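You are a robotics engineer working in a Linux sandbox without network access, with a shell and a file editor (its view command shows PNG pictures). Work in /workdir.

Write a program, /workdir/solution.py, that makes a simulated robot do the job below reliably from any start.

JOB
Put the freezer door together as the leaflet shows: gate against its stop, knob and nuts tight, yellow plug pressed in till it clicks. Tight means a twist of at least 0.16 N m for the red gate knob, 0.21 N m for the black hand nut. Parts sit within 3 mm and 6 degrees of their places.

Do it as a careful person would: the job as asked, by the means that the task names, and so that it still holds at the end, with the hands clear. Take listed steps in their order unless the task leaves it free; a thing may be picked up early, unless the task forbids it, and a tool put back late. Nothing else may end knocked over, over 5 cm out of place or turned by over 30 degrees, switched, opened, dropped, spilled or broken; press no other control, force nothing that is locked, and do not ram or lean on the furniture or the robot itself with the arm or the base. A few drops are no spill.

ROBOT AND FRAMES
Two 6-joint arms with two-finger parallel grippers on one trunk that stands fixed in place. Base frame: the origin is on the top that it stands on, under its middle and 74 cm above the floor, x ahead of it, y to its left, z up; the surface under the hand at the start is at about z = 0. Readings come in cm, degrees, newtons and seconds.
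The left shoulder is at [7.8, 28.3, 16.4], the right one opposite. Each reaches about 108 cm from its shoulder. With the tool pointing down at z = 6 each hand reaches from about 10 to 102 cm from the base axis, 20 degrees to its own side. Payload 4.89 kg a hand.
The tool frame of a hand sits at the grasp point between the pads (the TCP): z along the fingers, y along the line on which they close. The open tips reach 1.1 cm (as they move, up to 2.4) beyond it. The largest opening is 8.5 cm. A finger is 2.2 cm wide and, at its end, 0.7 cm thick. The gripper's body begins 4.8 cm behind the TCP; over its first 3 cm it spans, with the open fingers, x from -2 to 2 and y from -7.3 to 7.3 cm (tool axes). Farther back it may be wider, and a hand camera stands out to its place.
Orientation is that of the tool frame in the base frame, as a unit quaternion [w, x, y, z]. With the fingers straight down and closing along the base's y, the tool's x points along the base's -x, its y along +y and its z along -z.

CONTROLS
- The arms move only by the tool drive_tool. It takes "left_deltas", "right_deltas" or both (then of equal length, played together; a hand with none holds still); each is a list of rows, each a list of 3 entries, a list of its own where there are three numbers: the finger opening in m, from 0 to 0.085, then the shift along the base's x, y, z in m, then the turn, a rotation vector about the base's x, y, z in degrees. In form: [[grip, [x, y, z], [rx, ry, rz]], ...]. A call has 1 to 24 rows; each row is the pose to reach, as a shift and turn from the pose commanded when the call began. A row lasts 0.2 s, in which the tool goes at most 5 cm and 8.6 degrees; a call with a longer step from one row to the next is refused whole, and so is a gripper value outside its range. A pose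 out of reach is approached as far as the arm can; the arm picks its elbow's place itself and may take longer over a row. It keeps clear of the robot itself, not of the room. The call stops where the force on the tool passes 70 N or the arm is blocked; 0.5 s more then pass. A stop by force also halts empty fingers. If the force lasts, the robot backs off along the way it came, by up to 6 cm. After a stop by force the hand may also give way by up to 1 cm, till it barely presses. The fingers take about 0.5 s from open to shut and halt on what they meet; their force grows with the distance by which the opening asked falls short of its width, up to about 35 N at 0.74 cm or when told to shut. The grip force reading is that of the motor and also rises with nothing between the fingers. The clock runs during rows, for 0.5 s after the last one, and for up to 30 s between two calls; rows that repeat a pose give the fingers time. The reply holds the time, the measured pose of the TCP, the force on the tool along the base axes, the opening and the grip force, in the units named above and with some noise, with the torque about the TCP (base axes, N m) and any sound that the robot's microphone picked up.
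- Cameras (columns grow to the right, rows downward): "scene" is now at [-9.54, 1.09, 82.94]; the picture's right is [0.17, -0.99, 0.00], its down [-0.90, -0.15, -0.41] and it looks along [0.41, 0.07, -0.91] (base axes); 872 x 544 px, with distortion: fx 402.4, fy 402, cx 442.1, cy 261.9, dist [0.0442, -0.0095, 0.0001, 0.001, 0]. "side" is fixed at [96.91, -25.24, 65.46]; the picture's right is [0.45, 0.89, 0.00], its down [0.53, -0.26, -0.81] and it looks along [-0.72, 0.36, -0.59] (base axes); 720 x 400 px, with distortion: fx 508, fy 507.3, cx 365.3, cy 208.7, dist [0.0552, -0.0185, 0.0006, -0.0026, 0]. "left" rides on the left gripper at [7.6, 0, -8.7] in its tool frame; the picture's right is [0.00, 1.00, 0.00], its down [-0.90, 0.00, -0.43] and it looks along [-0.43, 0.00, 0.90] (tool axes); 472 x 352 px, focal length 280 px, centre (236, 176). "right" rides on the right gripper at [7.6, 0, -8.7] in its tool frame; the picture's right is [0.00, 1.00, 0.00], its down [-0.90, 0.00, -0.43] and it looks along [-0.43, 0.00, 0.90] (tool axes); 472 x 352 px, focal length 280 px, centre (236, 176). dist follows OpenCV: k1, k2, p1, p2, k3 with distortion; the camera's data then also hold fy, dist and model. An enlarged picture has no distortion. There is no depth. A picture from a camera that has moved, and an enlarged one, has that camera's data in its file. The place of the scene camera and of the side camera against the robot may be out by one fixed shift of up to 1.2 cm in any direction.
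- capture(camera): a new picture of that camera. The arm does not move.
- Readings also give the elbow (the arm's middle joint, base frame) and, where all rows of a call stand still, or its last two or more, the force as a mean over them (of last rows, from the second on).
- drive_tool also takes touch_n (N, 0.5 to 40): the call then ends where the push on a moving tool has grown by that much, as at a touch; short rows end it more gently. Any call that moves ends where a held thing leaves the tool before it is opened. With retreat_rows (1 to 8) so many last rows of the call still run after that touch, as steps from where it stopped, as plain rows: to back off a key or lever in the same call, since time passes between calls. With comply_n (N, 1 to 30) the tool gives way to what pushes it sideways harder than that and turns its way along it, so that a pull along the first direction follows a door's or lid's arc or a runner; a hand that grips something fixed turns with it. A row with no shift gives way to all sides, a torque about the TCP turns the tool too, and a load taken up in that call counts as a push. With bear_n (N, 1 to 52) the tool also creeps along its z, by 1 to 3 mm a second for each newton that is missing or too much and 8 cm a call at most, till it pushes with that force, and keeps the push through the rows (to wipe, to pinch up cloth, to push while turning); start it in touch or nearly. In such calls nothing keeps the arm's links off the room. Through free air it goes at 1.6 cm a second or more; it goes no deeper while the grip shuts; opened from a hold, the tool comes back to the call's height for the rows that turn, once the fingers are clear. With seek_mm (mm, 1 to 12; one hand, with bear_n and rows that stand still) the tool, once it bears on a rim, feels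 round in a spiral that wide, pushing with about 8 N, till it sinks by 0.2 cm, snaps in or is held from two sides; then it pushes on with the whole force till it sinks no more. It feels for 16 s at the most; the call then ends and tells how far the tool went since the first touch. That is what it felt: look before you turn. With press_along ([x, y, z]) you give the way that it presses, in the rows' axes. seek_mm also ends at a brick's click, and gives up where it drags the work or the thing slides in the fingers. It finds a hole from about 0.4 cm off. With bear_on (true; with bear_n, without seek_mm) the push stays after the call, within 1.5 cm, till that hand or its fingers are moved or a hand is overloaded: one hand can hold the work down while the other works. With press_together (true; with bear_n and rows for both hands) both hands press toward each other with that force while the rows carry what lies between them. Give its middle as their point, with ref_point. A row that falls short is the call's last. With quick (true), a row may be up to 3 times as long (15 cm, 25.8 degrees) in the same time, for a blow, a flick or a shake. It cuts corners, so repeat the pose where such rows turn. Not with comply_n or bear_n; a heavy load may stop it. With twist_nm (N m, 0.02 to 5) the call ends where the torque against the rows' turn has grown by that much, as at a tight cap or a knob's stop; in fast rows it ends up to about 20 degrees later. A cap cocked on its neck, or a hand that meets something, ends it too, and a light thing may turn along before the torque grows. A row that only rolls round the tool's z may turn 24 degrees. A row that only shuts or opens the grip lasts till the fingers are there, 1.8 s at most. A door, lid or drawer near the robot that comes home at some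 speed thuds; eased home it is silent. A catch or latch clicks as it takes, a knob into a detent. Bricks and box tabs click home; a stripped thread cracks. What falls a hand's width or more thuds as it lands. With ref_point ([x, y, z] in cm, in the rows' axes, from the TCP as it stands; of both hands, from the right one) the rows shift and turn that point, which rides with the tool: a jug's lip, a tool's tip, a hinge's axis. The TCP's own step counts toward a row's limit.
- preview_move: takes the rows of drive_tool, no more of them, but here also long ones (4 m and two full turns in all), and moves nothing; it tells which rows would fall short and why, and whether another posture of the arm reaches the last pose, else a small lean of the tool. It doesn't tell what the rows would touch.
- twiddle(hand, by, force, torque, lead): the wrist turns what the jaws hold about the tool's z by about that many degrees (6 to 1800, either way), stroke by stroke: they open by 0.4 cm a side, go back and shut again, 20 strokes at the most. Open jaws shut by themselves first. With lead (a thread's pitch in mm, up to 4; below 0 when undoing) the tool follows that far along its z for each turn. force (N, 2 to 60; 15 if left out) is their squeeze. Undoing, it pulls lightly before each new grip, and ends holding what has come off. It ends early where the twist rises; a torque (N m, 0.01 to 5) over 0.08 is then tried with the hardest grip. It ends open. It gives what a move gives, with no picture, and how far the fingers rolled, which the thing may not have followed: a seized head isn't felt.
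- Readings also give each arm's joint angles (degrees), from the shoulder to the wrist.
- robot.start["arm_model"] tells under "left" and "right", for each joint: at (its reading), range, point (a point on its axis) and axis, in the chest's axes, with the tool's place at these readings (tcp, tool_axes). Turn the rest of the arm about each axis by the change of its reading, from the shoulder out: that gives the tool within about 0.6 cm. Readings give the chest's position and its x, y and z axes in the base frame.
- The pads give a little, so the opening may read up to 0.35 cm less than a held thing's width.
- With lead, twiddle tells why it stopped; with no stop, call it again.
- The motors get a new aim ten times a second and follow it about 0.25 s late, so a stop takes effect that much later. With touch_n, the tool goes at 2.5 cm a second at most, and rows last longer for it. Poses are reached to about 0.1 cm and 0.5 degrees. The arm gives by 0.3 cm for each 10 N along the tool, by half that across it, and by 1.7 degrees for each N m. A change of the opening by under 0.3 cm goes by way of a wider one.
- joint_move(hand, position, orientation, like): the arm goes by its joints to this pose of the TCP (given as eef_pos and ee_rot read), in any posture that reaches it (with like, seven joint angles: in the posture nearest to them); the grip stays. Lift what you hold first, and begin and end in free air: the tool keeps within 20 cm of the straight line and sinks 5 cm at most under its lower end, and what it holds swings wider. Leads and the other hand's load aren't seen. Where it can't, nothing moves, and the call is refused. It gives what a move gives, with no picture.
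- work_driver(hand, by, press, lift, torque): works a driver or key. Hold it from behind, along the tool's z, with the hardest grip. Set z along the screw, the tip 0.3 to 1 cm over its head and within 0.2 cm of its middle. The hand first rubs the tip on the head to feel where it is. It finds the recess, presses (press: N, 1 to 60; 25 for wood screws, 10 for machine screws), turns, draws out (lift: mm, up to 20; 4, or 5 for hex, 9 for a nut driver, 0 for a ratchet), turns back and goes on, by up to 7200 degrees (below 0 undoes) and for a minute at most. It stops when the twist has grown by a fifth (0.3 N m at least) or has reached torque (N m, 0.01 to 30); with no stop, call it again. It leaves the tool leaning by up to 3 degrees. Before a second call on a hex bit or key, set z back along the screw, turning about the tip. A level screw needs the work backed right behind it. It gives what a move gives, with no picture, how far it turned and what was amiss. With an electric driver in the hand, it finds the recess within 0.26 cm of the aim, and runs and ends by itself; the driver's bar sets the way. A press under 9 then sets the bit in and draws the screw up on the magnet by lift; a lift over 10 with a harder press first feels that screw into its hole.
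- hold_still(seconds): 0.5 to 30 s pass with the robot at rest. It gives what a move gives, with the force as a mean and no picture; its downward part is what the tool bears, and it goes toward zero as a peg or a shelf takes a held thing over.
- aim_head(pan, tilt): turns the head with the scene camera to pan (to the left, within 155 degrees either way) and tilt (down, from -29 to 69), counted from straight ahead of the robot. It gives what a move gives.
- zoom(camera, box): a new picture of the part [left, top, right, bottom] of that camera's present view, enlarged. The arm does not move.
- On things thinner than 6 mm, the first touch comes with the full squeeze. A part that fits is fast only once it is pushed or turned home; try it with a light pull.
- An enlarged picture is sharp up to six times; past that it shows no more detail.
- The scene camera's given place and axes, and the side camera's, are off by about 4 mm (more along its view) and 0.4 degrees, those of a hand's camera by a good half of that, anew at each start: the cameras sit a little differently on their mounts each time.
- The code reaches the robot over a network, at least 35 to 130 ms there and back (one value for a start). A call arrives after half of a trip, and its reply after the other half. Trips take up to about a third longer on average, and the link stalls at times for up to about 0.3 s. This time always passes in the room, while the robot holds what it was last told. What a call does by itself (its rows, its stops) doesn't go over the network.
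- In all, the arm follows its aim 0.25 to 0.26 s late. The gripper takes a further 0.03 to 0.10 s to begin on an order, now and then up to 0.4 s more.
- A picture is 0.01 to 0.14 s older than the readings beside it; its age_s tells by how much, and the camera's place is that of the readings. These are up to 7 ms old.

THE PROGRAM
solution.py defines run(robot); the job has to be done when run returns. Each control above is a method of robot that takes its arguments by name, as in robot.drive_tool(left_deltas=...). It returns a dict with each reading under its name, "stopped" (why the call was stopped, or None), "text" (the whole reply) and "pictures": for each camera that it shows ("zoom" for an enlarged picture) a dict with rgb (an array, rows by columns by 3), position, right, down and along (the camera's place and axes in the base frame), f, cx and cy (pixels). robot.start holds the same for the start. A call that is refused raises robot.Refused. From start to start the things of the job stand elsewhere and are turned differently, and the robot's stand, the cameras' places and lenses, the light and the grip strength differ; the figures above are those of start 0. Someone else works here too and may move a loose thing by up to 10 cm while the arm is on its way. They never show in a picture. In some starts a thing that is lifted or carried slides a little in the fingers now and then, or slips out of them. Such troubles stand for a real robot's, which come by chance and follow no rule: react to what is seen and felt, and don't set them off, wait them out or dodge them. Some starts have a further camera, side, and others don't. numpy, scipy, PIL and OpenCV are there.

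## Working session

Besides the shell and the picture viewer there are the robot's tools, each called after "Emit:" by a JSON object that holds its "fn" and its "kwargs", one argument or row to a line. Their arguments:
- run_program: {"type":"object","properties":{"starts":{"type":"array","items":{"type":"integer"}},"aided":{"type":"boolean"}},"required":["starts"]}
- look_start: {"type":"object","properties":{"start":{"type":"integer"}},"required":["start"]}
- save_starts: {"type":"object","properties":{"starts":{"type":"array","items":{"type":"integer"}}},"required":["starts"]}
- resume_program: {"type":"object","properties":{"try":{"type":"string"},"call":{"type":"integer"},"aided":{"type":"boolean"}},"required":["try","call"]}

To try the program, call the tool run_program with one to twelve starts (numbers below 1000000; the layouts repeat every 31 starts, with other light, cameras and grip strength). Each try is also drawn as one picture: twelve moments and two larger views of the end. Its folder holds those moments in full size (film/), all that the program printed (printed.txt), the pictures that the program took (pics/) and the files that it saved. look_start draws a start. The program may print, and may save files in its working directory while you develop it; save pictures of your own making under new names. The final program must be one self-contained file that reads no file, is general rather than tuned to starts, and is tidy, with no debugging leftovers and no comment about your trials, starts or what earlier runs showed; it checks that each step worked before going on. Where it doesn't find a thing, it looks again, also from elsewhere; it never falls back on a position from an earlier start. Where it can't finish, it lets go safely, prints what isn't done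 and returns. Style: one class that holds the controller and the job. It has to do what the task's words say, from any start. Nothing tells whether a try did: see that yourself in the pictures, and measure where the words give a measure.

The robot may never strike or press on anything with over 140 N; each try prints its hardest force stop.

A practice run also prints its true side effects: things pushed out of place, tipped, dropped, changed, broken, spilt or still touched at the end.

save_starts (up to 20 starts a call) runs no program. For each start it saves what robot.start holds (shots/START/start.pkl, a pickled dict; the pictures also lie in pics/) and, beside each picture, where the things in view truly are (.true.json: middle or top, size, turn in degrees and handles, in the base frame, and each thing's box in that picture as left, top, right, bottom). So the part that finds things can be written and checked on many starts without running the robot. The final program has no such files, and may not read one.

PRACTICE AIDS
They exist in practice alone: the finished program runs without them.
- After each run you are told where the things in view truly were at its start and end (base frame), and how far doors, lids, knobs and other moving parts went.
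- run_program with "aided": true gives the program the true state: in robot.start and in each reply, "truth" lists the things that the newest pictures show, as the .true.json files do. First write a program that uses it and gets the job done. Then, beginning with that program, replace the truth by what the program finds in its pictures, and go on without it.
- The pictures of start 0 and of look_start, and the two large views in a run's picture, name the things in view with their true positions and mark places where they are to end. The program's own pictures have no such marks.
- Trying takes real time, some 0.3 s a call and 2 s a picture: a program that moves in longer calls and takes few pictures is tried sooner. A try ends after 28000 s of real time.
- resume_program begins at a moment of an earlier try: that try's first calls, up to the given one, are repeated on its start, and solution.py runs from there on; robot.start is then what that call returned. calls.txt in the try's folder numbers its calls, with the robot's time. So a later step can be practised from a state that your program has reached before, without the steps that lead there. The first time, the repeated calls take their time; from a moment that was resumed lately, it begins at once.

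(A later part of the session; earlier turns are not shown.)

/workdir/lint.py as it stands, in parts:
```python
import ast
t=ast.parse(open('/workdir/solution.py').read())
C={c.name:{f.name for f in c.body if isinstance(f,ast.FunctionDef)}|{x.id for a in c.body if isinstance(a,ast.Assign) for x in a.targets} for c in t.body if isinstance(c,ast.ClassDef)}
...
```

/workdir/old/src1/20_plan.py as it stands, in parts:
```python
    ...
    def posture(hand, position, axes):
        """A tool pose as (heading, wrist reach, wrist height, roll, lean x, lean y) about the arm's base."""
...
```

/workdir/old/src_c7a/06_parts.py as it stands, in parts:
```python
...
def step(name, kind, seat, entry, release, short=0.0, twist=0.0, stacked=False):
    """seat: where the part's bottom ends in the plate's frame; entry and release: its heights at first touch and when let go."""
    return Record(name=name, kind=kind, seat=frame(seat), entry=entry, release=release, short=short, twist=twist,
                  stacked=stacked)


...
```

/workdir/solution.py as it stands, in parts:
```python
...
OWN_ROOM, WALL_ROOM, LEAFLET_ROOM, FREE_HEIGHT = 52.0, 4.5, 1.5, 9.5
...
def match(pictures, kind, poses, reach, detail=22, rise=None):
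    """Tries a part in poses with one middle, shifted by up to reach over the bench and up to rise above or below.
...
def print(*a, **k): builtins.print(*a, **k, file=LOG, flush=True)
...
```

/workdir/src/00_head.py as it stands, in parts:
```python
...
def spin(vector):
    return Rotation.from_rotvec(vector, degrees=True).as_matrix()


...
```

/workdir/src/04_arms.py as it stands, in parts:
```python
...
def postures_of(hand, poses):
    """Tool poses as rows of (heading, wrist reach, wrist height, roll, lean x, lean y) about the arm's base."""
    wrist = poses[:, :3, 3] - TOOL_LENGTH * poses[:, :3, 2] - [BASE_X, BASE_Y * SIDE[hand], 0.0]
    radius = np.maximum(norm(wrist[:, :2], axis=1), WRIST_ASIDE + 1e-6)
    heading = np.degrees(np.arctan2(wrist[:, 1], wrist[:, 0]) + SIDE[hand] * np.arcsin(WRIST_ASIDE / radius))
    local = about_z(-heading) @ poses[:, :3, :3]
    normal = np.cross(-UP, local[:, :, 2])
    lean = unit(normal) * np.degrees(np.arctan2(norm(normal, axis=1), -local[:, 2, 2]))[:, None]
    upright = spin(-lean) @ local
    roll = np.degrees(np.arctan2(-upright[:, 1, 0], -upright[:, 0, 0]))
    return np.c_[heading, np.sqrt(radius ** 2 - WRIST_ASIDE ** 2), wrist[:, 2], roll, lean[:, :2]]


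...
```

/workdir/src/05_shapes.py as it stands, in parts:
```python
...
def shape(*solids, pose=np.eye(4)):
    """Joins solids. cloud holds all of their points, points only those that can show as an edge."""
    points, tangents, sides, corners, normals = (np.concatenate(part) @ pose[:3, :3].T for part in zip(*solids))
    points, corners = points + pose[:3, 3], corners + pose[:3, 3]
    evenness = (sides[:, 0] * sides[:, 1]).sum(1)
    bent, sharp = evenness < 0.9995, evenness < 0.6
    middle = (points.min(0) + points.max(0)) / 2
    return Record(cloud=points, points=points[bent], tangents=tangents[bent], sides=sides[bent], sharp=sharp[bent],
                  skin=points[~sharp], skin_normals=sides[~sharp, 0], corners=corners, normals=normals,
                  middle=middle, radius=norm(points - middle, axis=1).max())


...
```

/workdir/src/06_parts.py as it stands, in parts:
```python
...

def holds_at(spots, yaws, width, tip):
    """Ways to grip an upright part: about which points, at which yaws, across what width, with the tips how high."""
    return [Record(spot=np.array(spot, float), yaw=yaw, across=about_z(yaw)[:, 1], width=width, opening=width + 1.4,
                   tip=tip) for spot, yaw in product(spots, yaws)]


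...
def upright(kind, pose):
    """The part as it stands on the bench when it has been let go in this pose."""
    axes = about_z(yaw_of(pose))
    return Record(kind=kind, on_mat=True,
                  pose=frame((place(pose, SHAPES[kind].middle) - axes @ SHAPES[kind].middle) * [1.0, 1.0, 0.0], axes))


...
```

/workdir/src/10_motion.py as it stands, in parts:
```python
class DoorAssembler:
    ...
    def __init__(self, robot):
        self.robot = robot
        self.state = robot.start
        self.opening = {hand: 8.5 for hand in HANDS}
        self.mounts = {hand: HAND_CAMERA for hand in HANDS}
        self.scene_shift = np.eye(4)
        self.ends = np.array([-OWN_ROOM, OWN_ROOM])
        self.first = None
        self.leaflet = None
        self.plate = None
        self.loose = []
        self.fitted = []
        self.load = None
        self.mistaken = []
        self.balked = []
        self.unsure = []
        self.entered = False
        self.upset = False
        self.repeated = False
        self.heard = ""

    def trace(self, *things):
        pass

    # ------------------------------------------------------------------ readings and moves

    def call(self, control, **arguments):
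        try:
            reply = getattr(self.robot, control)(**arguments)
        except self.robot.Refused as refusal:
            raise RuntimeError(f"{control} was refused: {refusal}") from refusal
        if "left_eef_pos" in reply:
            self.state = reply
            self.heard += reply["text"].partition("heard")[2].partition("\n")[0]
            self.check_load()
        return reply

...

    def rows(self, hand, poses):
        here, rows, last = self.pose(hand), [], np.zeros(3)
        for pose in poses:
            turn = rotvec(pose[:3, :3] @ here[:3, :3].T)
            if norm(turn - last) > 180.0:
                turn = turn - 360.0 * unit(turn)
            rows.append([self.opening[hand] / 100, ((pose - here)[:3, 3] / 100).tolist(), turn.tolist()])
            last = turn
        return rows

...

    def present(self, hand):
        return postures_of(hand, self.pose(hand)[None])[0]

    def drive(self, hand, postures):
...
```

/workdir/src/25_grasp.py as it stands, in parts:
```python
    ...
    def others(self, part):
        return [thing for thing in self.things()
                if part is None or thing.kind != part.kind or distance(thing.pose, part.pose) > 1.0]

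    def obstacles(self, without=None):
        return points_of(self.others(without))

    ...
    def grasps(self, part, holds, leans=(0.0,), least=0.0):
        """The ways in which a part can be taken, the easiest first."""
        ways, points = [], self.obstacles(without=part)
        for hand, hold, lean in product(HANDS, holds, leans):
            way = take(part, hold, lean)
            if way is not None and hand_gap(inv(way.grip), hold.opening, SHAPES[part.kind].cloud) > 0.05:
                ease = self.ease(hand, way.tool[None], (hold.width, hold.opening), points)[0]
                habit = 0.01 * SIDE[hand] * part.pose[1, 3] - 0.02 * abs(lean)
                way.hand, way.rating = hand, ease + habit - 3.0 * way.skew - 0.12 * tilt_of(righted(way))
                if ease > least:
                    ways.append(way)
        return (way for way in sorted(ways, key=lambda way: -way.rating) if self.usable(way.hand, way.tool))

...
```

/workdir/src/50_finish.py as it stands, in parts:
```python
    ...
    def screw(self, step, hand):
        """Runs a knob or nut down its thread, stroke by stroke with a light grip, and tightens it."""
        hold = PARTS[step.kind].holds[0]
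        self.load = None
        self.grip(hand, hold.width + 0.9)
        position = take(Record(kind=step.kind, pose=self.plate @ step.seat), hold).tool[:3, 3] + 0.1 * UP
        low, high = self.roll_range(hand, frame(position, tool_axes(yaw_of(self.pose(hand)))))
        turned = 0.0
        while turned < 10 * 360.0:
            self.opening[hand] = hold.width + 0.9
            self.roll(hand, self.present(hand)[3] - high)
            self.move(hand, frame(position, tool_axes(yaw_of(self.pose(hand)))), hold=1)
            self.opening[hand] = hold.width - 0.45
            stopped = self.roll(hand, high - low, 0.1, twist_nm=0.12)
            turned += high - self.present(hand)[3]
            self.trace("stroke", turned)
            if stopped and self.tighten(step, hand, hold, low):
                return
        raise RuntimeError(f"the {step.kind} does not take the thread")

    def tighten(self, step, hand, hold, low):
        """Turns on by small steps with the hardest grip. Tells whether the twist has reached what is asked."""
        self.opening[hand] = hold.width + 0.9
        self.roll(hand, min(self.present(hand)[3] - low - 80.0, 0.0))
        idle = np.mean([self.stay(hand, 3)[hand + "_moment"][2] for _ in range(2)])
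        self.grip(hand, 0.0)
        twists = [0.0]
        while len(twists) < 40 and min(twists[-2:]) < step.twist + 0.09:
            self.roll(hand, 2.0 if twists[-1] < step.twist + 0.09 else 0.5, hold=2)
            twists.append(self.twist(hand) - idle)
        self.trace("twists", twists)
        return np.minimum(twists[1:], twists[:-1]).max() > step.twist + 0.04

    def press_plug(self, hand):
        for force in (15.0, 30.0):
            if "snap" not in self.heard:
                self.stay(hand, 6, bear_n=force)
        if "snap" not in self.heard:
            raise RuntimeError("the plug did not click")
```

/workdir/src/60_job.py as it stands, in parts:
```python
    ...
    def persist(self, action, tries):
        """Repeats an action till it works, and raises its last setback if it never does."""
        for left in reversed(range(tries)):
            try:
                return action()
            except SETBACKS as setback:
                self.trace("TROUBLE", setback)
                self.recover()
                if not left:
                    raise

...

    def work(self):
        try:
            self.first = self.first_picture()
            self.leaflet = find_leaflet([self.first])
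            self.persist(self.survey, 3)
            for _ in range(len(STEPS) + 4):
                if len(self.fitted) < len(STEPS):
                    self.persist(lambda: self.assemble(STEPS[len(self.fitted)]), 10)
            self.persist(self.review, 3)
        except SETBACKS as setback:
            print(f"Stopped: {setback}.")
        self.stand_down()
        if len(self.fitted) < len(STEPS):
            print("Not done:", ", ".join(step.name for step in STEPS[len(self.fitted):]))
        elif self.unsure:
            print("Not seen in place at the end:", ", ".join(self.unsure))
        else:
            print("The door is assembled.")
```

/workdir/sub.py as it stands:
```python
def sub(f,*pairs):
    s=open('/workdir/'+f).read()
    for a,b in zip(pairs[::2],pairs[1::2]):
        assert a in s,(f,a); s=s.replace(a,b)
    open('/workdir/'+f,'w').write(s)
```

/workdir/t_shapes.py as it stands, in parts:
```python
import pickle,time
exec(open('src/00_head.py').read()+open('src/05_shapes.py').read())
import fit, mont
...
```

```bash
cd /workdir && cat > e1.py <<'EOF'
from sub import sub
sub('src/50_finish.py',
'''            if stopped and self.tighten(step, hand, hold, low):
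                return
''','''            twist = self.tighten(step, hand, hold, low) if stopped else 0.0
            if twist > step.twist + 0.04:
                print(f"The {step.name} is tightened to {twist:.2f} N m.")
                return
''',
'''Tells whether the twist has reached what is asked."""''','''Gives the highest twist that was read twice running."""''',
'''.max() > step.twist + 0.04
''','''.max()
''',
'''    def press_plug(self, hand):
''','''    def press_plug(self, hand):
        """Presses on the plug till it clicks, unless it has done so on going in."""
''',
'''            raise RuntimeError("the plug did not click")
''','''            raise RuntimeError("the plug did not click")
        print("The plug has clicked home.")
''')
sub('src/60_job.py',
'''                self.trace("TROUBLE", setback)
''','''                self.trace("TROUBLE", setback)
                print(f"Setback: {setback}.")
''',
'''    def work(self):
''','''    def work(self):
        """Does the whole job, and tells how it has ended."""
''')
sub('src/10_motion.py',
'''        self.scene_shift = np.eye(4)
        self.ends = np.array([-OWN_ROOM, OWN_ROOM])
        self.first = None
        self.leaflet = None
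        self.plate = None
        self.loose = []
        self.fitted = []
        self.load = None
        self.mistaken = []
        self.balked = []
        self.unsure = []
        self.entered = False
        self.upset = False
        self.repeated = False
        self.heard = ""
''','''        self.scene_shift = np.eye(4)                  # the correction to the scene camera's place
        self.ends = np.array([-OWN_ROOM, OWN_ROOM])   # the bench's ends along y
        self.first = None                             # the scene picture from before the arms moved
        self.leaflet = None
        self.plate = None
        self.loose = []                               # the parts that lie about
        self.fitted = []                              # those on the door, with poses in the plate's frame
        self.load = None                              # the grip on the part in the hand
        self.mistaken = []                            # guesses at parts that have come to nothing
        self.balked = []                              # tool poses that have failed in this step
        self.unsure = []                              # steps that the last look could not confirm
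        self.entered = False                          # this step's part is in its seat
        self.repeated = False                         # this step has failed its check before
        self.upset = False                            # a part may have tipped over or strayed
        self.heard = ""                               # the sounds since the part was brought to its seat
''',
'''    def call(self, control, **arguments):
''','''    def call(self, control, **arguments):
        """Uses a control, keeps its readings, and checks that a held part is still there."""
''',
'''    def rows(self, hand, poses):
''','''    def rows(self, hand, poses):
        """The rows that take a tool through these poses."""
''',
'''    def present(self, hand):
''','''    def present(self, hand):
        """An arm's present posture."""
''')
EOF
python3 e1.py; cat > final.sh <<'EOF'
#!/bin/bash
# builds the final solution.py: no dev helpers, no traces
cd /workdir; python3 - <<'PY'
import glob,re,ast
s=''.join(open(f).read() for f in sorted(glob.glob('src/*.py')))
s=s.replace('    def trace(self, *things):\n        pass\n\n','')
s=re.sub(r'^ *self\.trace\(.*\)\n','',s,flags=re.M)
assert 'trace' not in s; ast.parse(s); open('solution.py','w').write(s)
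L=s.split('\n')
for i,l in enumerate(L):
    if len(l)>120: print('long',i+1)
    if re.match(r'(def|class|# -{20})',l) and not (L[i-1]==''==L[i-2] and L[i-3]) and not L[i-2].startswith('# ---'): print('blank',i+1,l[:50])
t=ast.parse(s)
for f in ast.walk(t):
    if isinstance(f,ast.FunctionDef):
        S={n.id for n in ast.walk(f) if isinstance(n,ast.Name) and isinstance(n.ctx,ast.Store)}|{a.arg for a in f.args.args}; U={n.id for n in ast.walk(f) if isinstance(n,ast.Name) and isinstance(n.ctx,ast.Load)}
        if S-U-{'_','self'}: print('unused local',f.name,S-U-{'_','self'})
        G={n.name for n in t.body if isinstance(n,ast.FunctionDef)}
        if S&G: print('shadow',f.name,S&G)
U={n.id for n in ast.walk(t) if isinstance(n,ast.Name) and isinstance(n.ctx,ast.Load)}|{n.attr for n in ast.walk(t) if isinstance(n,ast.Attribute) and isinstance(n.ctx,ast.Load)}
print('unused',({n.name for n in ast.walk(t) if isinstance(n,ast.FunctionDef)}|{n.id for a in t.body if isinstance(a,ast.Assign) for n in ast.walk(a) if isinstance(n,ast.Name) and isinstance(n.ctx,ast.Store)}|{a.asname or a.name for a in ast.walk(t) if isinstance(a,ast.alias)}|{k.arg for c in ast.walk(t) if isinstance(c,ast.Call) and getattr(c.func,'id','')=='Record' for k in c.keywords})-U, len(L),'lines')
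PY
EOF
chmod +x final.sh; ./final.sh; ls pics | head -40
```

```text
shadow postures_of {'upright'}
shadow holds_at {'yaws'}
shadow obstacles {'without'}
shadow free_places {'without'}
unused {None, 'skin', 'skin_normals', '__init__', 'run'} 1910 lines
a.png
x.png
```

```bash
cd /workdir && cat > e1.py <<'EOF'
from sub import sub
sub('src/05_shapes.py','''                  skin=points[~sharp], skin_normals=sides[~sharp, 0], corners=corners, normals=normals,
                  middle=middle, radius=norm(points - middle, axis=1).max())
''','''                  corners=corners, normals=normals, middle=middle, radius=norm(points - middle, axis=1).max())
''')
sub('src/04_arms.py','upright = spin(-lean)','plumb = spin(-lean)','-upright[:, 1, 0], -upright[:, 0, 0]','-plumb[:, 1, 0], -plumb[:, 0, 0]')
sub('src/06_parts.py','def holds_at(spots, yaws,','def holds_at(spots, angles,','product(spots, yaws)]','product(spots, angles)]')
sub('src/25_grasp.py','without=None','but=None','self.others(without)','self.others(but)','without=part','but=part')
sub('src/40_handle.py','without=part','but=part')
EOF
python3 e1.py; ./final.sh; grep -n "without=" src/*.py ghost.py dev.py t_tip.py; cat t_scene.py; (./py t_scene.py 0 7 14 > g1.txt 2>&1 &); ./py ghost.py - 2 14 19; sleep 10; cat g1.txt; ls runs | head -8; ls runs/003*/pics runs/002*/pics 2>/dev/null | head -30
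```

```text
unused {None, '__init__', 'run'} 1909 lines
from lib import *
F=pickle.load(open('scenes.pkl','rb'))
for s in map(int,sys.argv[1:]):
    p=load(F[s]); t0=time.time(); L=offline(s).leaflet; T=[true_pose(t) for t in p.truth]; e=bench_ends(p)
    p=without(p,[Record(kind='leaflet',pose=L)],1.5); o=[]
    for kind in ('plate','seal','plug','knob','nut','neck','gate','bar','chute','spring'):
        t1=time.time(); R=candidates(p,kind,(-7,e[0]+1),(60,e[1]-1)); got=[]
        for k,P in T:
            if k==kind:
                near=[c for c in R if norm((c.pose-P)[:2,3])<2.5 and abs(perr(k,c.pose,P)[1])<(31 if k=='nut' else 10)]; got+=near
                o.append(f'{kind[:4]} {near[0].score:.2f}' if near else f'{kind} MISSED')
        o[-1]+='/%.2f'%max([c.score for c in R if not any(c is g for g in got)]+[0])
        if got: p=without(p,got,.3)
    print(s,*o,'%.0fs'%(time.time()-t0),flush=True)
2 [-65.  66.] r-35 r r r-35 r r l r-35 r r r r r r r-35 r rows 641 wall4.1 16s
14 [-78.  55.] l-35 r l r l l l r-20 l r r r r rows 605 wall-1.9 10s
19 [-61.  69.] r l-35 r r l r r r-45 l r-50 l l l-20 l r rows 741 wall5.2 10s
0 plat 0.62/0.16 seal 0.86/0.07 plug 0.66/0.00 knob 0.69/0.00 nut 0.86 nut 0.88/0.35 neck 0.68/0.20 gate 0.78/0.21 bar 0.81/0.38 chut 0.65/0.20 spri 0.57 spri 0.56/0.19 12s
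7 plat 0.56/0.19 seal 0.84/0.06 plug 0.79/0.00 knob 0.72/0.00 nut 0.82 nut 0.83/0.34 neck 0.68/0.21 gate 0.78/0.21 bar 0.81/0.22 chut 0.66/0.21 spri 0.62 spri 0.51/0.20 16s
14 plat 0.60/0.15 seal 0.58/0.06 plug 0.53/0.00 knob 0.70/0.00 nut 0.82 nut 0.82/0.39 neck 0.71/0.20 gate 0.80/0.24 bar 0.87/0.23 chut 0.46/0.32 spri 0.52 spri 0.64/0.20 14s
001_start0
004_start0
005_start0
006_start0
007_start0
008_start0
009_start0
010_start0
```

```bash
cd /workdir && ls runs | grep -E "^03[01]" | tr '\n' ' '; cp -r src old/src_c7b; cp solution.py old/final_a.py
tail -30 solution.py
```

```text
030_start10 031_start12 031_start13 031_start14 031_start18 031_start19 031_start2 031_start20 031_start7         for hand in 2 * HANDS:
            with suppress(*SETBACKS):
                if self.carries(hand):
                    self.shift(hand, -self.pose(hand)[2, 3] * UP, stride=0.4, touch_n=3.0)
                    self.let_go(hand)
                self.park(hand)

    def work(self):
        """Does the whole job, and tells how it has ended."""
        try:
            self.first = self.first_picture()
            self.leaflet = find_leaflet([self.first])
            self.persist(self.survey, 3)
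            for _ in range(len(STEPS) + 4):
                if len(self.fitted) < len(STEPS):
                    self.persist(lambda: self.assemble(STEPS[len(self.fitted)]), 10)
            self.persist(self.review, 3)
        except SETBACKS as setback:
            print(f"Stopped: {setback}.")
        self.stand_down()
        if len(self.fitted) < len(STEPS):
            print("Not done:", ", ".join(step.name for step in STEPS[len(self.fitted):]))
        elif self.unsure:
            print("Not seen in place at the end:", ", ".join(self.unsure))
        else:
            print("The door is assembled.")


def run(robot):
    DoorAssembler(robot).work()
```

Emit:
{"fn": "run_program", "kwargs": {
  "starts": [41,42,43,45,46,47,48,50]
}}

```text
start 41: the program ran to its end; ended at 778 s after 479 calls; force stops 0; side effects: none; picture: runs/037_start41/film.png
truly, at the start (base frame, cm): round steel door plate middle [37.4, 4.9, 4.0], turned 83.0 degrees; red port seal middle [13.1, 11.3, 0.8], turned 144.0 degrees; white slide gate middle [39.5, 31.9, 1.8], turned -176.0 degrees; pressure bar middle [7.7, -16.4, 0.6], turned 95.0 degrees; gate spring middle [37.8, -29.6, 1.0], turned 42.0 degrees; gate spring middle [34.6, -26.1, 1.0], turned -178.0 degrees; steel chute middle [16.9, 30.3, 2.5], turned 51.0 degrees; steel filler neck middle [14.4, -2.1, 2.4], turned -127.0 degrees; black hand nut middle [24.0, -19.6, 0.9], turned 75.0 degrees; black hand nut middle [36.5, -40.2, 0.9], turned 84.0 degrees; red gate knob middle [28.7, 28.7, 1.5], turned -158.0 degrees; yellow filler plug middle [47.0, -20.5, 1.4], turned 123.0 degrees; door leaflet middle [65.1, 1.5, 13.3], turned -88.0 degrees; glove carton middle [68.0, 51.0, 6.0], turned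 -95.0 degrees
truly, at the end (base frame, cm): round steel door plate middle [37.3, 4.9, 4.0], turned 83.0 degrees; red port seal middle [42.2, 5.5, 1.8], turned 120.0 degrees; white slide gate middle [40.9, 5.7, 4.4], turned 82.0 degrees; pressure bar middle [42.3, 5.5, 3.8], turned 83.0 degrees; gate spring middle [41.6, 0.3, 5.4], turned 94.0 degrees; gate spring middle [42.9, 10.8, 5.4], turned -125.0 degrees; steel chute middle [47.2, 4.9, 4.2], turned 83.0 degrees; steel filler neck middle [29.2, 7.1, 3.5], turned -106.0 degrees; black hand nut middle [41.6, 0.3, 7.3], turned 53.0 degrees; black hand nut middle [42.9, 10.8, 7.3], turned 80.0 degrees; red gate knob middle [37.7, 6.2, 6.7], turned -158.0 degrees; yellow filler plug middle [29.2, 7.1, 6.6], turned 176.0 degrees
The knob is tightened to 0.26 N m.
The first nut is tightened to 0.34 N m.
The second nut is tightened to 0.40 N m.
The plug has clicked home.
Not seen in place at the end: second nut

start 42: the program ran to its end; ended at 847 s after 491 calls; force stops 0; side effects: none; picture: runs/037_start42/film.png
truly, at the start (base frame, cm): round steel door plate middle [26.2, -5.8, 4.0], turned 180.0 degrees; red port seal middle [44.6, 16.4, 0.8], turned 36.0 degrees; white slide gate middle [19.9, 29.5, 1.8], turned 159.0 degrees; pressure bar middle [5.2, -15.8, 0.6], turned -135.0 degrees; gate spring middle [12.9, -28.7, 1.0], turned 162.0 degrees; gate spring middle [27.7, -25.0, 1.0], turned 156.0 degrees; steel chute middle [14.6, 16.6, 2.5], turned 59.0 degrees; steel filler neck middle [27.4, -49.8, 2.4], turned 168.0 degrees; black hand nut middle [32.2, -26.5, 0.9], turned -17.0 degrees; black hand nut middle [43.2, -45.6, 0.9], turned 103.0 degrees; red gate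 knob middle [25.4, 16.9, 1.5], turned 152.0 degrees; yellow filler plug middle [43.5, -25.7, 1.4], turned 84.0 degrees; door leaflet middle [62.7, -9.9, 13.3], turned -85.0 degrees
truly, at the end (base frame, cm): round steel door plate middle [26.1, -5.8, 4.0], turned 180.0 degrees; red port seal middle [25.0, -1.0, 1.8], turned 67.0 degrees; white slide gate middle [25.0, -2.4, 4.4], turned 179.0 degrees; pressure bar middle [25.0, -1.0, 3.8], turned 0.0 degrees; steel chute middle [25.0, 3.9, 4.2], turned 180.0 degrees; steel filler neck middle [24.9, -14.1, 3.5], turned -131.0 degrees; black hand nut middle [30.3, -1.0, 7.3], turned -49.0 degrees; black hand nut middle [19.7, -1.0, 7.3], turned 122.0 degrees; red gate knob middle [24.9, -5.6, 6.7], turned 123.0 degrees; yellow filler plug middle [24.9, -14.1, 6.6], turned 113.0 degrees
The knob is tightened to 0.48 N m.
The first nut is tightened to 0.43 N m.
The second nut is tightened to 0.34 N m.
The plug has clicked home.
The door is assembled.

start 43: the program ran to its end; ended at 828 s after 565 calls; force stops 0; side effects: none; picture: runs/037_start43/film.png
truly, at the start (base frame, cm): round steel door plate middle [28.8, -5.9, 4.0], turned -90.0 degrees; red port seal middle [20.0, 13.6, 0.8], turned -87.0 degrees; white slide gate middle [3.1, 18.6, 1.8], turned 59.0 degrees; pressure bar middle [3.0, -21.3, 0.6], turned 2.0 degrees; gate spring middle [12.9, -20.7, 1.0], turned 80.0 degrees; gate spring middle [9.6, 3.2, 1.0], turned 34.0 degrees; steel chute middle [34.8, 26.1, 2.5], turned 79.0 degrees; steel filler neck middle [32.9, -35.6, 2.4], turned 95.0 degrees; black hand nut middle [24.8, -28.9, 0.9], turned 176.0 degrees; black hand nut middle [33.7, -45.7, 0.9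], turned 164.0 degrees; red gate knob middle [40.4, 14.5, 1.5], turned -99.0 degrees; yellow filler plug middle [37.6, -28.9, 1.4], turned -102.0 degrees; door leaflet middle [58.1, -4.1, 13.3], turned -85.0 degrees
truly, at the end (base frame, cm): round steel door plate middle [28.7, -5.9, 4.0], turned -90.0 degrees; red port seal middle [23.9, -7.2, 1.8], turned -54.0 degrees; white slide gate middle [25.3, -7.0, 4.4], turned -90.0 degrees; pressure bar middle [23.9, -7.0, 3.8], turned 90.0 degrees; gate spring middle [24.0, -1.7, 5.4], turned 83.0 degrees; gate spring middle [23.9, -12.4, 5.4], turned 32.0 degrees; steel chute middle [18.9, -7.1, 4.2], turned -90.0 degrees; steel filler neck middle [36.9, -7.2, 3.5], turned 124.0 degrees; black hand nut middle [23.9, -1.8, 7.3], turned 178.0 degrees; black hand nut middle [23.9, -12.4, 7.3], turned -153.0 degrees; red gate knob middle [28.5, -7.1, 6.7], turned -151.0 degrees; yellow filler plug middle [36.9, -7.2, 6.6], turned -72.0 degrees
The knob is tightened to 0.27 N m.
The first nut is tightened to 0.39 N m.
Setback: the nut slipped out of the fingers.
The second nut is tightened to 0.32 N m.
Setback: the fingers did not close on the neck.
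The plug has clicked home.
The door is assembled.

start 45: the program ran to its end; ended at 982 s after 623 calls; force stops 0; side effects: none; picture: runs/037_start45/film.png
truly, at the start (base frame, cm): round steel door plate middle [33.1, -6.0, 4.0], turned -85.0 degrees; red port seal middle [10.4, -2.5, 0.8], turned 90.0 degrees; white slide gate middle [29.1, 28.0, 1.8], turned -102.0 degrees; pressure bar middle [23.6, -29.8, 0.6], turned 147.0 degrees; gate spring middle [22.3, -37.5, 1.0], turned -124.0 degrees; gate spring middle [32.6, -37.6, 1.0], turned -98.0 degrees; steel chute middle [15.5, 16.2, 2.5], turned -5.0 degrees; steel filler neck middle [38.8, -34.6, 2.4], turned -5.0 degrees; black hand nut middle [26.3, -45.7, 0.9], turned -158.0 degrees; black hand nut middle [44.1, -44.0, 0.9], turned -91.0 degrees; red gate knob middle [22.3, 11.4, 1.5], turned -98.0 degrees; yellow filler plug middle [34.3, -26.6, 1.4], turned 177.0 degrees; door leaflet middle [64.0, -18.2, 13.3], turned -90.0 degrees
truly, at the end (base frame, cm): round steel door plate middle [33.1, -6.0, 4.0], turned -86.0 degrees; red port seal middle [28.3, -7.6, 1.8], turned 84.0 degrees; white slide gate middle [29.8, -7.5, 4.4], turned -86.0 degrees; pressure bar middle [28.3, -7.6, 3.8], turned -86.0 degrees; gate spring middle [28.0, -2.2, 5.4], turned -28.0 degrees; gate spring middle [28.8, -12.9, 5.4], turned -33.0 degrees; steel chute middle [23.3, -8.0, 4.2], turned -86.0 degrees; steel filler neck middle [41.4, -6.6, 3.5], turned 30.0 degrees; black hand nut middle [28.0, -2.3, 7.3], turned 174.0 degrees; black hand nut middle [28.8, -12.9, 7.3], turned -50.0 degrees; red gate knob middle [32.9, -7.3, 6.7], turned -148.0 degrees; yellow filler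 plug middle [41.4, -6.6, 6.6], turned -149.0 degrees
The knob is tightened to 0.25 N m.
Setback: the bar slipped out of the fingers.
The first nut is tightened to 0.33 N m.
The second nut is tightened to 0.30 N m.
The plug has clicked home.
The door is assembled.

start 46: the program ran to its end; ended at 1856 s after 1847 calls; force stops 0; side effects: none; picture: runs/037_start46/film.png
truly, at the start (base frame, cm): round steel door plate middle [30.0, 5.2, 4.0], turned -90.0 degrees; red port seal middle [10.8, 21.7, 0.8], turned 169.0 degrees; white slide gate middle [26.8, 25.7, 1.8], turned -67.0 degrees; pressure bar middle [30.4, -20.8, 0.6], turned 54.0 degrees; gate spring middle [8.7, 6.2, 1.0], turned -146.0 degrees; gate spring middle [44.6, 7.1, 1.0], turned 72.0 degrees; steel chute middle [46.2, 25.7, 2.5], turned 8.0 degrees; steel filler neck middle [11.3, -8.5, 2.4], turned 42.0 degrees; black hand nut middle [10.6, -30.1, 0.9], turned 90.0 degrees; black hand nut middle [26.5, -36.5, 0.9], turned 143.0 degrees; red gate knob middle [38.3, 27.2, 1.5], turned -158.0 degrees; yellow filler plug middle [42.9, -27.9, 1.4], turned -90.0 degrees; door leaflet middle [62.5, 0.3, 13.3], turned -88.0 degrees
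truly, at the end (base frame, cm): round steel door plate middle [30.0, 5.2, 4.0], turned -90.0 degrees; red port seal middle [25.3, 4.0, 1.8], turned -164.0 degrees; white slide gate middle [26.6, 4.0, 4.4], turned -91.0 degrees; pressure bar middle [25.2, 4.1, 3.8], turned -90.0 degrees; gate spring middle [25.2, 9.4, 5.4], turned -150.0 degrees; gate spring middle [25.1, -1.2, 5.4], turned 12.0 degrees; steel chute middle [46.2, 25.7, 2.5], turned 8.0 degrees; steel filler neck middle [11.3, -8.5, 2.4], turned 42.0 degrees; black hand nut middle [6.0, -38.7, 0.9], turned 90.0 degrees; black hand nut middle [25.2, -1.3, 7.3], turned 117.0 degrees; red gate knob middle [29.8, 4.0, 6.7], turned 179.0 degrees; yellow filler plug middle [42.9, -27.9, 1.4], turned -90.0 degrees
The knob is tightened to 0.25 N m.
Setback: the fingers did not close on the nut.
The first nut is tightened to 0.34 N m.
Setback: the nut is not in sight.
Setback: the nut is not in sight.
Setback: the nut is not in sight.
Setback: the nut is not in sight.
Setback: the nut is not in sight.
Setback: the nut is not in sight.
Setback: the nut is not in sight.
Setback: the nut is not in sight.
Setback: the nut is not in sight.
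Setback: the nut is not in sight.
Stopped: the nut is not in sight.
Not done: second nut, chute, neck, plug

start 47: the program ran to its end; ended at 1407 s after 963 calls; force stops 0; side effects: none; picture: runs/037_start47/film.png
truly, at the start (base frame, cm): round steel door plate middle [28.6, 11.3, 4.0], turned -97.0 degrees; red port seal middle [41.8, 34.1, 0.8], turned -121.0 degrees; white slide gate middle [20.3, 37.8, 1.8], turned -107.0 degrees; pressure bar middle [48.9, -19.8, 0.6], turned -97.0 degrees; gate spring middle [36.2, -26.2, 1.0], turned -137.0 degrees; gate spring middle [27.9, -8.2, 1.0], turned -71.0 degrees; steel chute middle [32.6, 49.7, 2.5], turned -156.0 degrees; steel filler neck middle [22.2, -29.0, 2.4], turned 26.0 degrees; black hand nut middle [25.5, -14.5, 0.9], turned 10.0 degrees; black hand nut middle [37.3, -15.7, 0.9], turned -92.0 degrees; red gate knob middle [21.3, 29.4, 1.5], turned -117.0 degrees; yellow filler plug middle [39.5, -9.0, 1.4], turned 137.0 degrees; glove carton middle [68.0, 56.0, 6.0], turned -95.0 degrees; door leaflet middle [59.9, 15.9, 13.3], turned -89.0 degrees
truly, at the end (base frame, cm): round steel door plate middle [28.6, 11.3, 4.0], turned -97.0 degrees; red port seal middle [23.8, 10.7, 1.8], turned -42.0 degrees; white slide gate middle [25.2, 10.5, 4.4], turned -97.0 degrees; pressure bar middle [48.9, -19.8, 0.6], turned -97.0 degrees; gate spring middle [36.2, -26.2, 1.0], turned -137.0 degrees; gate spring middle [27.9, -8.2, 1.0], turned -71.0 degrees; steel chute middle [32.6, 49.7, 2.5], turned -156.0 degrees; steel filler neck middle [22.2, -29.0, 2.4], turned 26.0 degrees; black hand nut middle [25.5, -14.5, 0.9], turned 10.0 degrees; black hand nut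 middle [37.3, -15.7, 0.9], turned -92.0 degrees; red gate knob middle [19.1, 32.9, 1.5], turned -123.0 degrees; yellow filler plug middle [39.5, -9.0, 1.4], turned 137.0 degrees
Setback: the seal slipped out of the fingers.
Setback: the knob slipped out of the fingers.
Setback: the knob does not go in.
Setback: the knob does not go in.
Setback: the knob does not go in.
Setback: the knob does not go in.
Setback: the knob does not go in.
Setback: the knob does not go in.
Setback: the knob does not go in.
Setback: the knob does not go in.
Setback: the knob does not go in.
Stopped: the knob does not go in.
Setback: the knob slipped out of the fingers.
Not done: knob, bar, first spring, second spring, first nut, second nut, chute, neck, plug

start 48: the program ran to its end; ended at 902 s after 549 calls; force stops 0; side effects: none; picture: runs/037_start48/film.png
truly, at the start (base frame, cm): round steel door plate middle [25.5, 3.3, 4.0], turned -93.0 degrees; red port seal middle [14.7, 23.9, 0.8], turned 168.0 degrees; white slide gate middle [35.9, 36.8, 1.8], turned -122.0 degrees; pressure bar middle [8.7, -26.2, 0.6], turned -150.0 degrees; gate spring middle [23.2, -17.9, 1.0], turned -168.0 degrees; gate spring middle [36.4, -36.5, 1.0], turned -10.0 degrees; steel chute middle [42.7, 25.1, 2.5], turned -133.0 degrees; steel filler neck middle [46.4, -19.0, 2.4], turned -90.0 degrees; black hand nut middle [30.7, -20.6, 0.9], turned -83.0 degrees; black hand nut middle [26.6, -30.7, 0.9], turned -161.0 degrees; red gate knob middle [33.2, 25.5, 1.5], turned -21.0 degrees; yellow filler plug middle [37.7, -25.4, 1.4], turned -83.0 degrees; door leaflet middle [62.9, 12.0, 13.3], turned -95.0 degrees
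truly, at the end (base frame, cm): round steel door plate middle [25.5, 3.3, 4.0], turned -93.0 degrees; red port seal middle [20.6, 2.3, 1.8], turned -168.0 degrees; white slide gate middle [22.0, 2.3, 4.4], turned -93.0 degrees; pressure bar middle [20.6, 2.4, 3.8], turned 87.0 degrees; gate spring middle [20.8, 7.6, 5.4], turned -171.0 degrees; gate spring middle [20.4, -2.9, 5.4], turned 76.0 degrees; steel chute middle [15.6, 2.7, 4.2], turned -93.0 degrees; steel filler neck middle [33.6, 1.6, 3.5], turned -34.0 degrees; black hand nut middle [20.9, 7.7, 7.3], turned -65.0 degrees; black hand nut middle [20.3, -2.9, 7.3], turned 170.0 degrees; red gate knob middle [25.1, 2.1, 6.7], turned -43.0 degrees; yellow filler plug middle [33.6, 1.6, 6.6], turned -26.0 degrees
Setback: the gate does not sit in its place.
The knob is tightened to 0.27 N m.
The first nut is tightened to 0.34 N m.
The second nut is tightened to 0.36 N m.
The plug has clicked home.
The door is assembled.

start 50: the program ran to its end; ended at 895 s after 581 calls; force stops 0; side effects: none; picture: runs/037_start50/film.png
truly, at the start (base frame, cm): round steel door plate middle [25.0, 5.2, 4.0], turned -90.0 degrees; red port seal middle [3.7, 25.4, 0.8], turned 138.0 degrees; white slide gate middle [17.6, 36.3, 1.8], turned 23.0 degrees; pressure bar middle [12.8, -19.2, 0.6], turned 107.0 degrees; gate spring middle [9.7, 15.1, 1.0], turned 22.0 degrees; gate spring middle [27.6, -23.7, 1.0], turned 17.0 degrees; steel chute middle [36.3, 26.5, 2.5], turned 127.0 degrees; steel filler neck middle [3.4, -12.6, 2.4], turned -73.0 degrees; black hand nut middle [18.4, -40.0, 0.9], turned -65.0 degrees; black hand nut middle [11.5, -30.9, 0.9], turned 27.0 degrees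; red gate knob middle [19.2, 25.4, 1.5], turned -10.0 degrees; yellow filler plug middle [30.1, -17.2, 1.4], turned 0.0 degrees; door leaflet middle [58.2, 11.0, 13.3], turned -84.0 degrees; glove carton middle [63.0, 51.0, 6.0], turned -95.0 degrees
truly, at the end (base frame, cm): round steel door plate middle [24.9, 5.3, 4.0], turned -90.0 degrees; red port seal middle [20.1, 4.1, 1.8], turned -43.0 degrees; white slide gate middle [21.5, 4.1, 4.4], turned -91.0 degrees; pressure bar middle [20.2, 4.0, 3.8], turned 90.0 degrees; gate spring middle [20.1, -1.2, 5.4], turned -10.0 degrees; gate spring middle [20.1, 9.4, 5.4], turned 76.0 degrees; steel chute middle [15.1, 4.0, 4.2], turned -90.0 degrees; steel filler neck middle [33.0, 4.0, 3.5], turned -15.0 degrees; black hand nut middle [20.1, 9.4, 7.3], turned 47.0 degrees; black hand nut middle [20.1, -1.2, 7.3], turned -17.0 degrees; red gate knob middle [24.7, 4.0, 6.7], turned 27.0 degrees; yellow filler plug middle [33.0, 4.0, 6.6], turned 29.0 degrees
Setback: the plate doesn't look as it should.
The knob is tightened to 0.27 N m.
The first nut is tightened to 0.31 N m.
The second nut is tightened to 0.32 N m.
The plug has clicked home.
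The door is assembled.
```

```bash
cd /workdir && ls runs/037_start47 && ls runs/037_start47/pics | wc -l && ls runs/037_start47/pics | tr '\n' ' ' | cut -c1-3000; sed -n '100,200p' runs/037_start47/calls.txt | cut -c1-220
```

```text
calls.txt
film
film.png
pics
printed.txt
solution.py
140
000_left.json 000_left.png 000_right.json 000_right.png 000_scene.json 000_scene.png 000_side.json 000_side.png 006_zoom.json 006_zoom.png 007_zoom.json 007_zoom.png 008_zoom.json 008_zoom.png 009_zoom.json 009_zoom.png 010_zoom.json 010_zoom.png 011_zoom.json 011_zoom.png 012_zoom.json 012_zoom.png 013_zoom.json 013_zoom.png 014_zoom.json 014_zoom.png 018_zoom.json 018_zoom.png 022_zoom.json 022_zoom.png 025_zoom.json 025_zoom.png 029_zoom.json 029_zoom.png 035_zoom.json 035_zoom.png 039_zoom.json 039_zoom.png 042_zoom.json 042_zoom.png 046_zoom.json 046_zoom.png 052_zoom.json 052_zoom.png 060_zoom.json 060_zoom.png 070_zoom.json 070_zoom.png 071_zoom.json 071_zoom.png 073_zoom.json 073_zoom.png 074_zoom.json 074_zoom.png 075_zoom.json 075_zoom.png 076_zoom.json 076_zoom.png 077_zoom.json 077_zoom.png 078_zoom.json 078_zoom.png 079_zoom.json 079_zoom.png 083_zoom.json 083_zoom.png 091_zoom.json 091_zoom.png 096_zoom.json 096_zoom.png 110_zoom.json 110_zoom.png 118_zoom.json 118_zoom.png 127_zoom.json 127_zoom.png 131_zoom.json 131_zoom.png 143_zoom.json 143_zoom.png 146_zoom.json 146_zoom.png 155_zoom.json 155_zoom.png 163_zoom.json 163_zoom.png 164_zoom.json 164_zoom.png 165_zoom.json 165_zoom.png 166_zoom.json 166_zoom.png 167_zoom.json 167_zoom.png 168_zoom.json 168_zoom.png 169_zoom.json 169_zoom.png 170_zoom.json 170_zoom.png 171_zoom.json 171_zoom.png 176_zoom.json 176_zoom.png 183_zoom.json 183_zoom.png 188_zoom.json 188_zoom.png 279_zoom.json 279_zoom.png 370_zoom.json 370_zoom.png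 377_zoom.json 377_zoom.png 381_zoom.json 381_zoom.png 465_zoom.json 465_zoom.png 561_zoom.json 561_zoom.png 569_zoom.json 569_zoom.png 573_zoom.json 573_zoom.png 659_zoom.json 659_zoom.png 747_zoom.json 747_zoom.png 754_zoom.json 754_zoom.png 758_zoom.json 758_zoom.png 841_zoom.json 841_zoom.png 926_zoom.json 926_zoom.png 934_zoom.json 934_zoom.png 938_zoom.json 938_zoom.png 
100 136.6 s drive_tool
101 136.7 s preview_move
102 137.9 s drive_tool
103 138.9 s drive_tool
104 139.8 s drive_tool
105 142.8 s drive_tool
106 144.0 s drive_tool
107 144.1 s zoom
108 145.7 s drive_tool
109 145.8 s preview_move
110 147.9 s drive_tool
111 148.0 s zoom
112 148.5 s preview_move
113 149.2 s drive_tool
114 153.2 s drive_tool
115 155.7 s drive_tool
116 156.9 s drive_tool
117 158.7 s drive_tool
118 160.1 s drive_tool
119 161.3 s drive_tool
120 162.4 s drive_tool
121 162.5 s zoom
122 163.0 s preview_move
123 165.6 s drive_tool
124 165.7 s zoom
125 166.8 s drive_tool
126 166.9 s preview_move
127 168.2 s drive_tool
128 169.2 s drive_tool
129 170.2 s drive_tool
130 172.8 s drive_tool
131 174.0 s drive_tool
132 174.0 s zoom
133 175.6 s drive_tool
134 176.7 s drive_tool
135 177.9 s drive_tool
136 178.0 s preview_move
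137 182.6 s drive_tool
138 184.0 s drive_tool
139 184.1 s zoom
140 184.2 s zoom
141 184.4 s zoom
142 184.5 s zoom
143 184.7 s zoom
144 184.9 s zoom
145 185.0 s zoom
146 185.2 s zoom
147 185.4 s zoom
148 186.6 s preview_move
149 191.2 s drive_tool
150 193.5 s drive_tool
151 193.6 s zoom
152 194.7 s drive_tool
153 194.8 s preview_move
154 196.1 s drive_tool
155 197.1 s drive_tool
156 199.9 s drive_tool
157 201.1 s drive_tool
158 201.1 s zoom
159 202.7 s drive_tool
160 203.0 s preview_move
161 206.3 s drive_tool
162 206.4 s zoom
163 206.7 s preview_move
164 207.5 s drive_tool
165 210.4 s drive_tool
166 211.4 s drive_tool
167 214.5 s drive_tool
168 215.6 s drive_tool
169 216.6 s drive_tool
170 219.5 s drive_tool
171 220.7 s drive_tool
172 221.7 s drive_tool
173 224.7 s drive_tool
174 225.8 s drive_tool
175 226.8 s drive_tool
176 227.8 s drive_tool
177 230.5 s drive_tool
178 231.7 s drive_tool
179 232.7 s drive_tool
180 233.7 s drive_tool
181 236.3 s drive_tool
182 237.5 s drive_tool
183 238.5 s drive_tool
184 241.6 s drive_tool
185 242.7 s drive_tool
186 243.7 s drive_tool
187 246.4 s drive_tool
188 247.6 s drive_tool
189 248.6 s drive_tool
190 249.6 s drive_tool
191 252.5 s drive_tool
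192 253.7 s drive_tool
193 254.6 s drive_tool
194 257.8 s drive_tool
195 259.0 s drive_tool
196 260.0 s drive_tool
197 262.8 s drive_tool
198 264.0 s drive_tool
199 265.0 s drive_tool
200 268.0 s drive_tool
```

View /workdir/runs/037_start47/film.png

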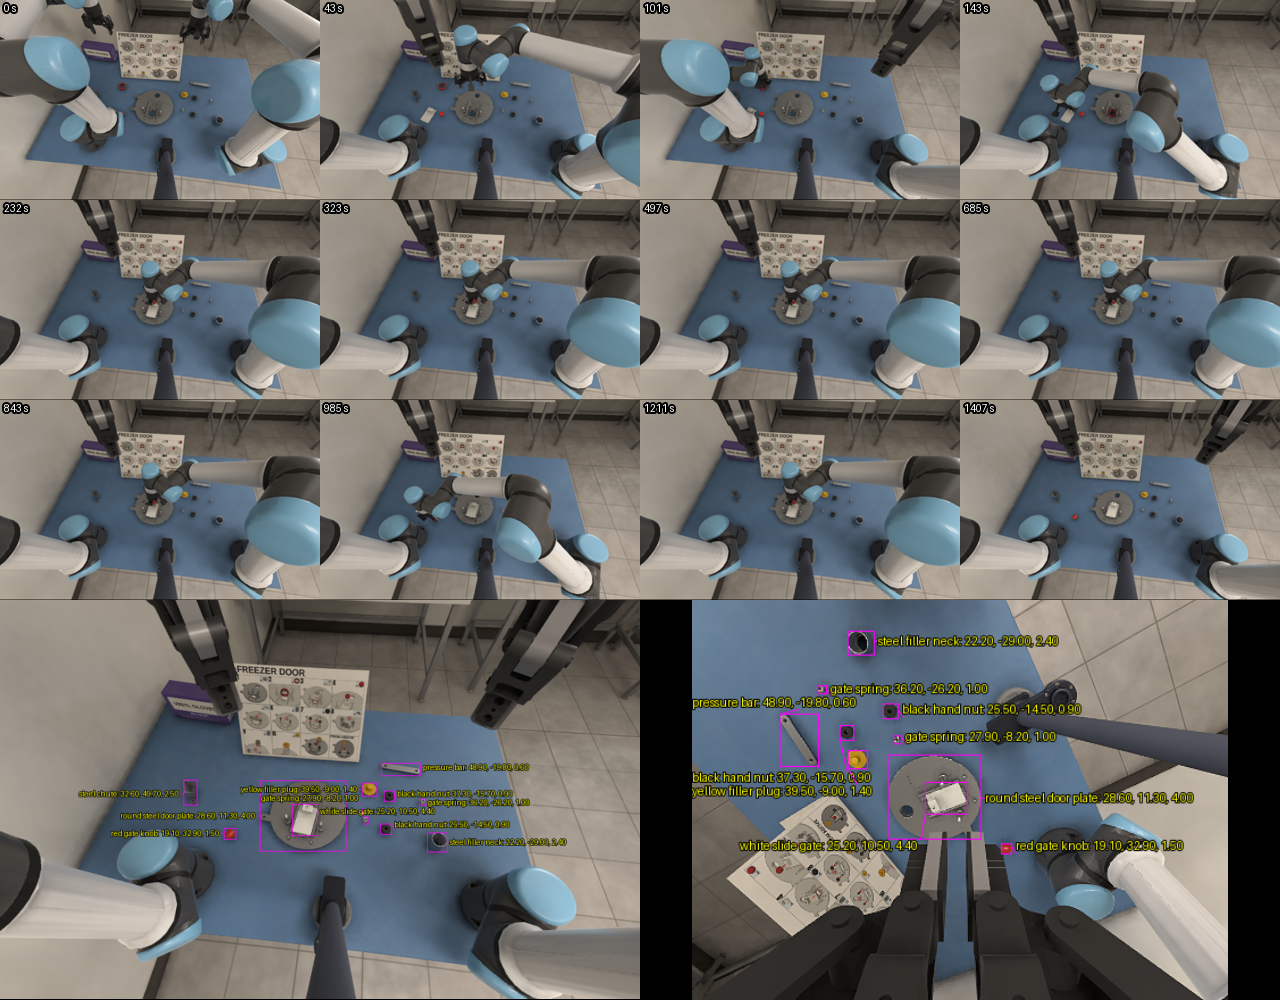

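View /workdir/runs/037_start46/film.png

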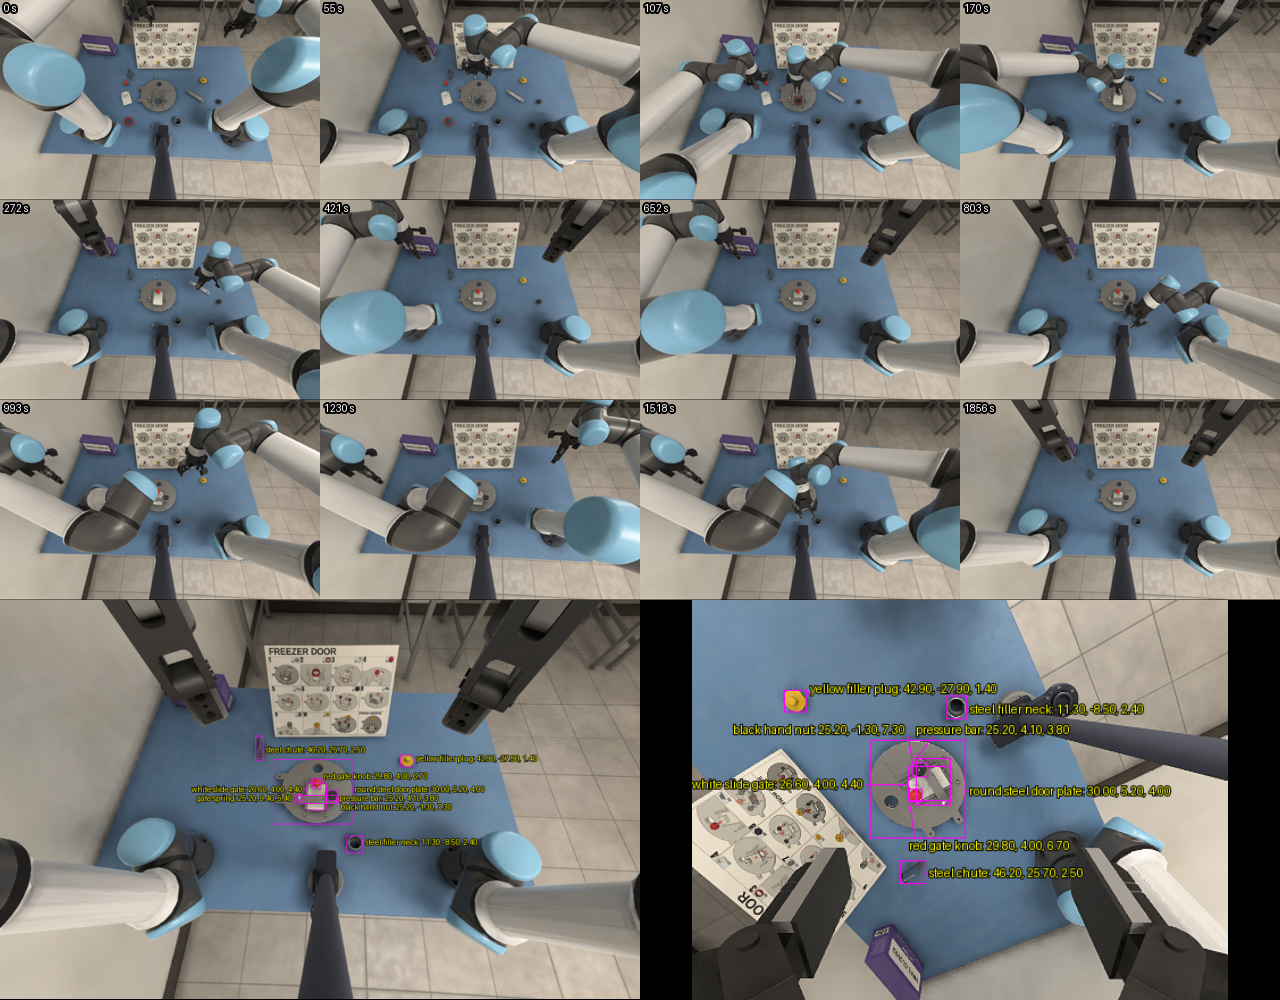

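```bash
cd /workdir && cat mont.py; python3 - <<'EOF'
import cv2,numpy as np
d='runs/037_start47/pics/'
ims=[]
for n in (143,146,155,176,183,188,370,377,381,569,573,938):
    a=cv2.imread(d+'%03d_zoom.png'%n); a=cv2.resize(a,(420,313)); cv2.putText(a,str(n),(5,20),0,.7,(0,255,255),2); ims.append(a)
cv2.imwrite('pics/x.png',np.vstack([np.hstack(ims[i:i+3]) for i in range(0,12,3)]))
EOF
```

```text
import sys,cv2,numpy as np
def mont(files,out,cols=2,w=None):
    ims=[cv2.imread(f) if isinstance(f,str) else f for f in files]
    if w: ims=[cv2.resize(i,(w,int(i.shape[0]*w/i.shape[1])),interpolation=cv2.INTER_AREA if w<i.shape[1] else cv2.INTER_CUBIC) for i in ims]
    H=max(i.shape[0] for i in ims);W=max(i.shape[1] for i in ims)
    rows=(len(ims)+cols-1)//cols
    o=np.zeros((rows*H,cols*W,3),np.uint8)
    for k,i in enumerate(ims):
        o[k//cols*H:k//cols*H+i.shape[0],k%cols*W:k%cols*W+i.shape[1]]=i
    cv2.imwrite(out,o)
if __name__=='__main__':
    mont(sys.argv[4:],sys.argv[1],int(sys.argv[2]),int(sys.argv[3]))
```

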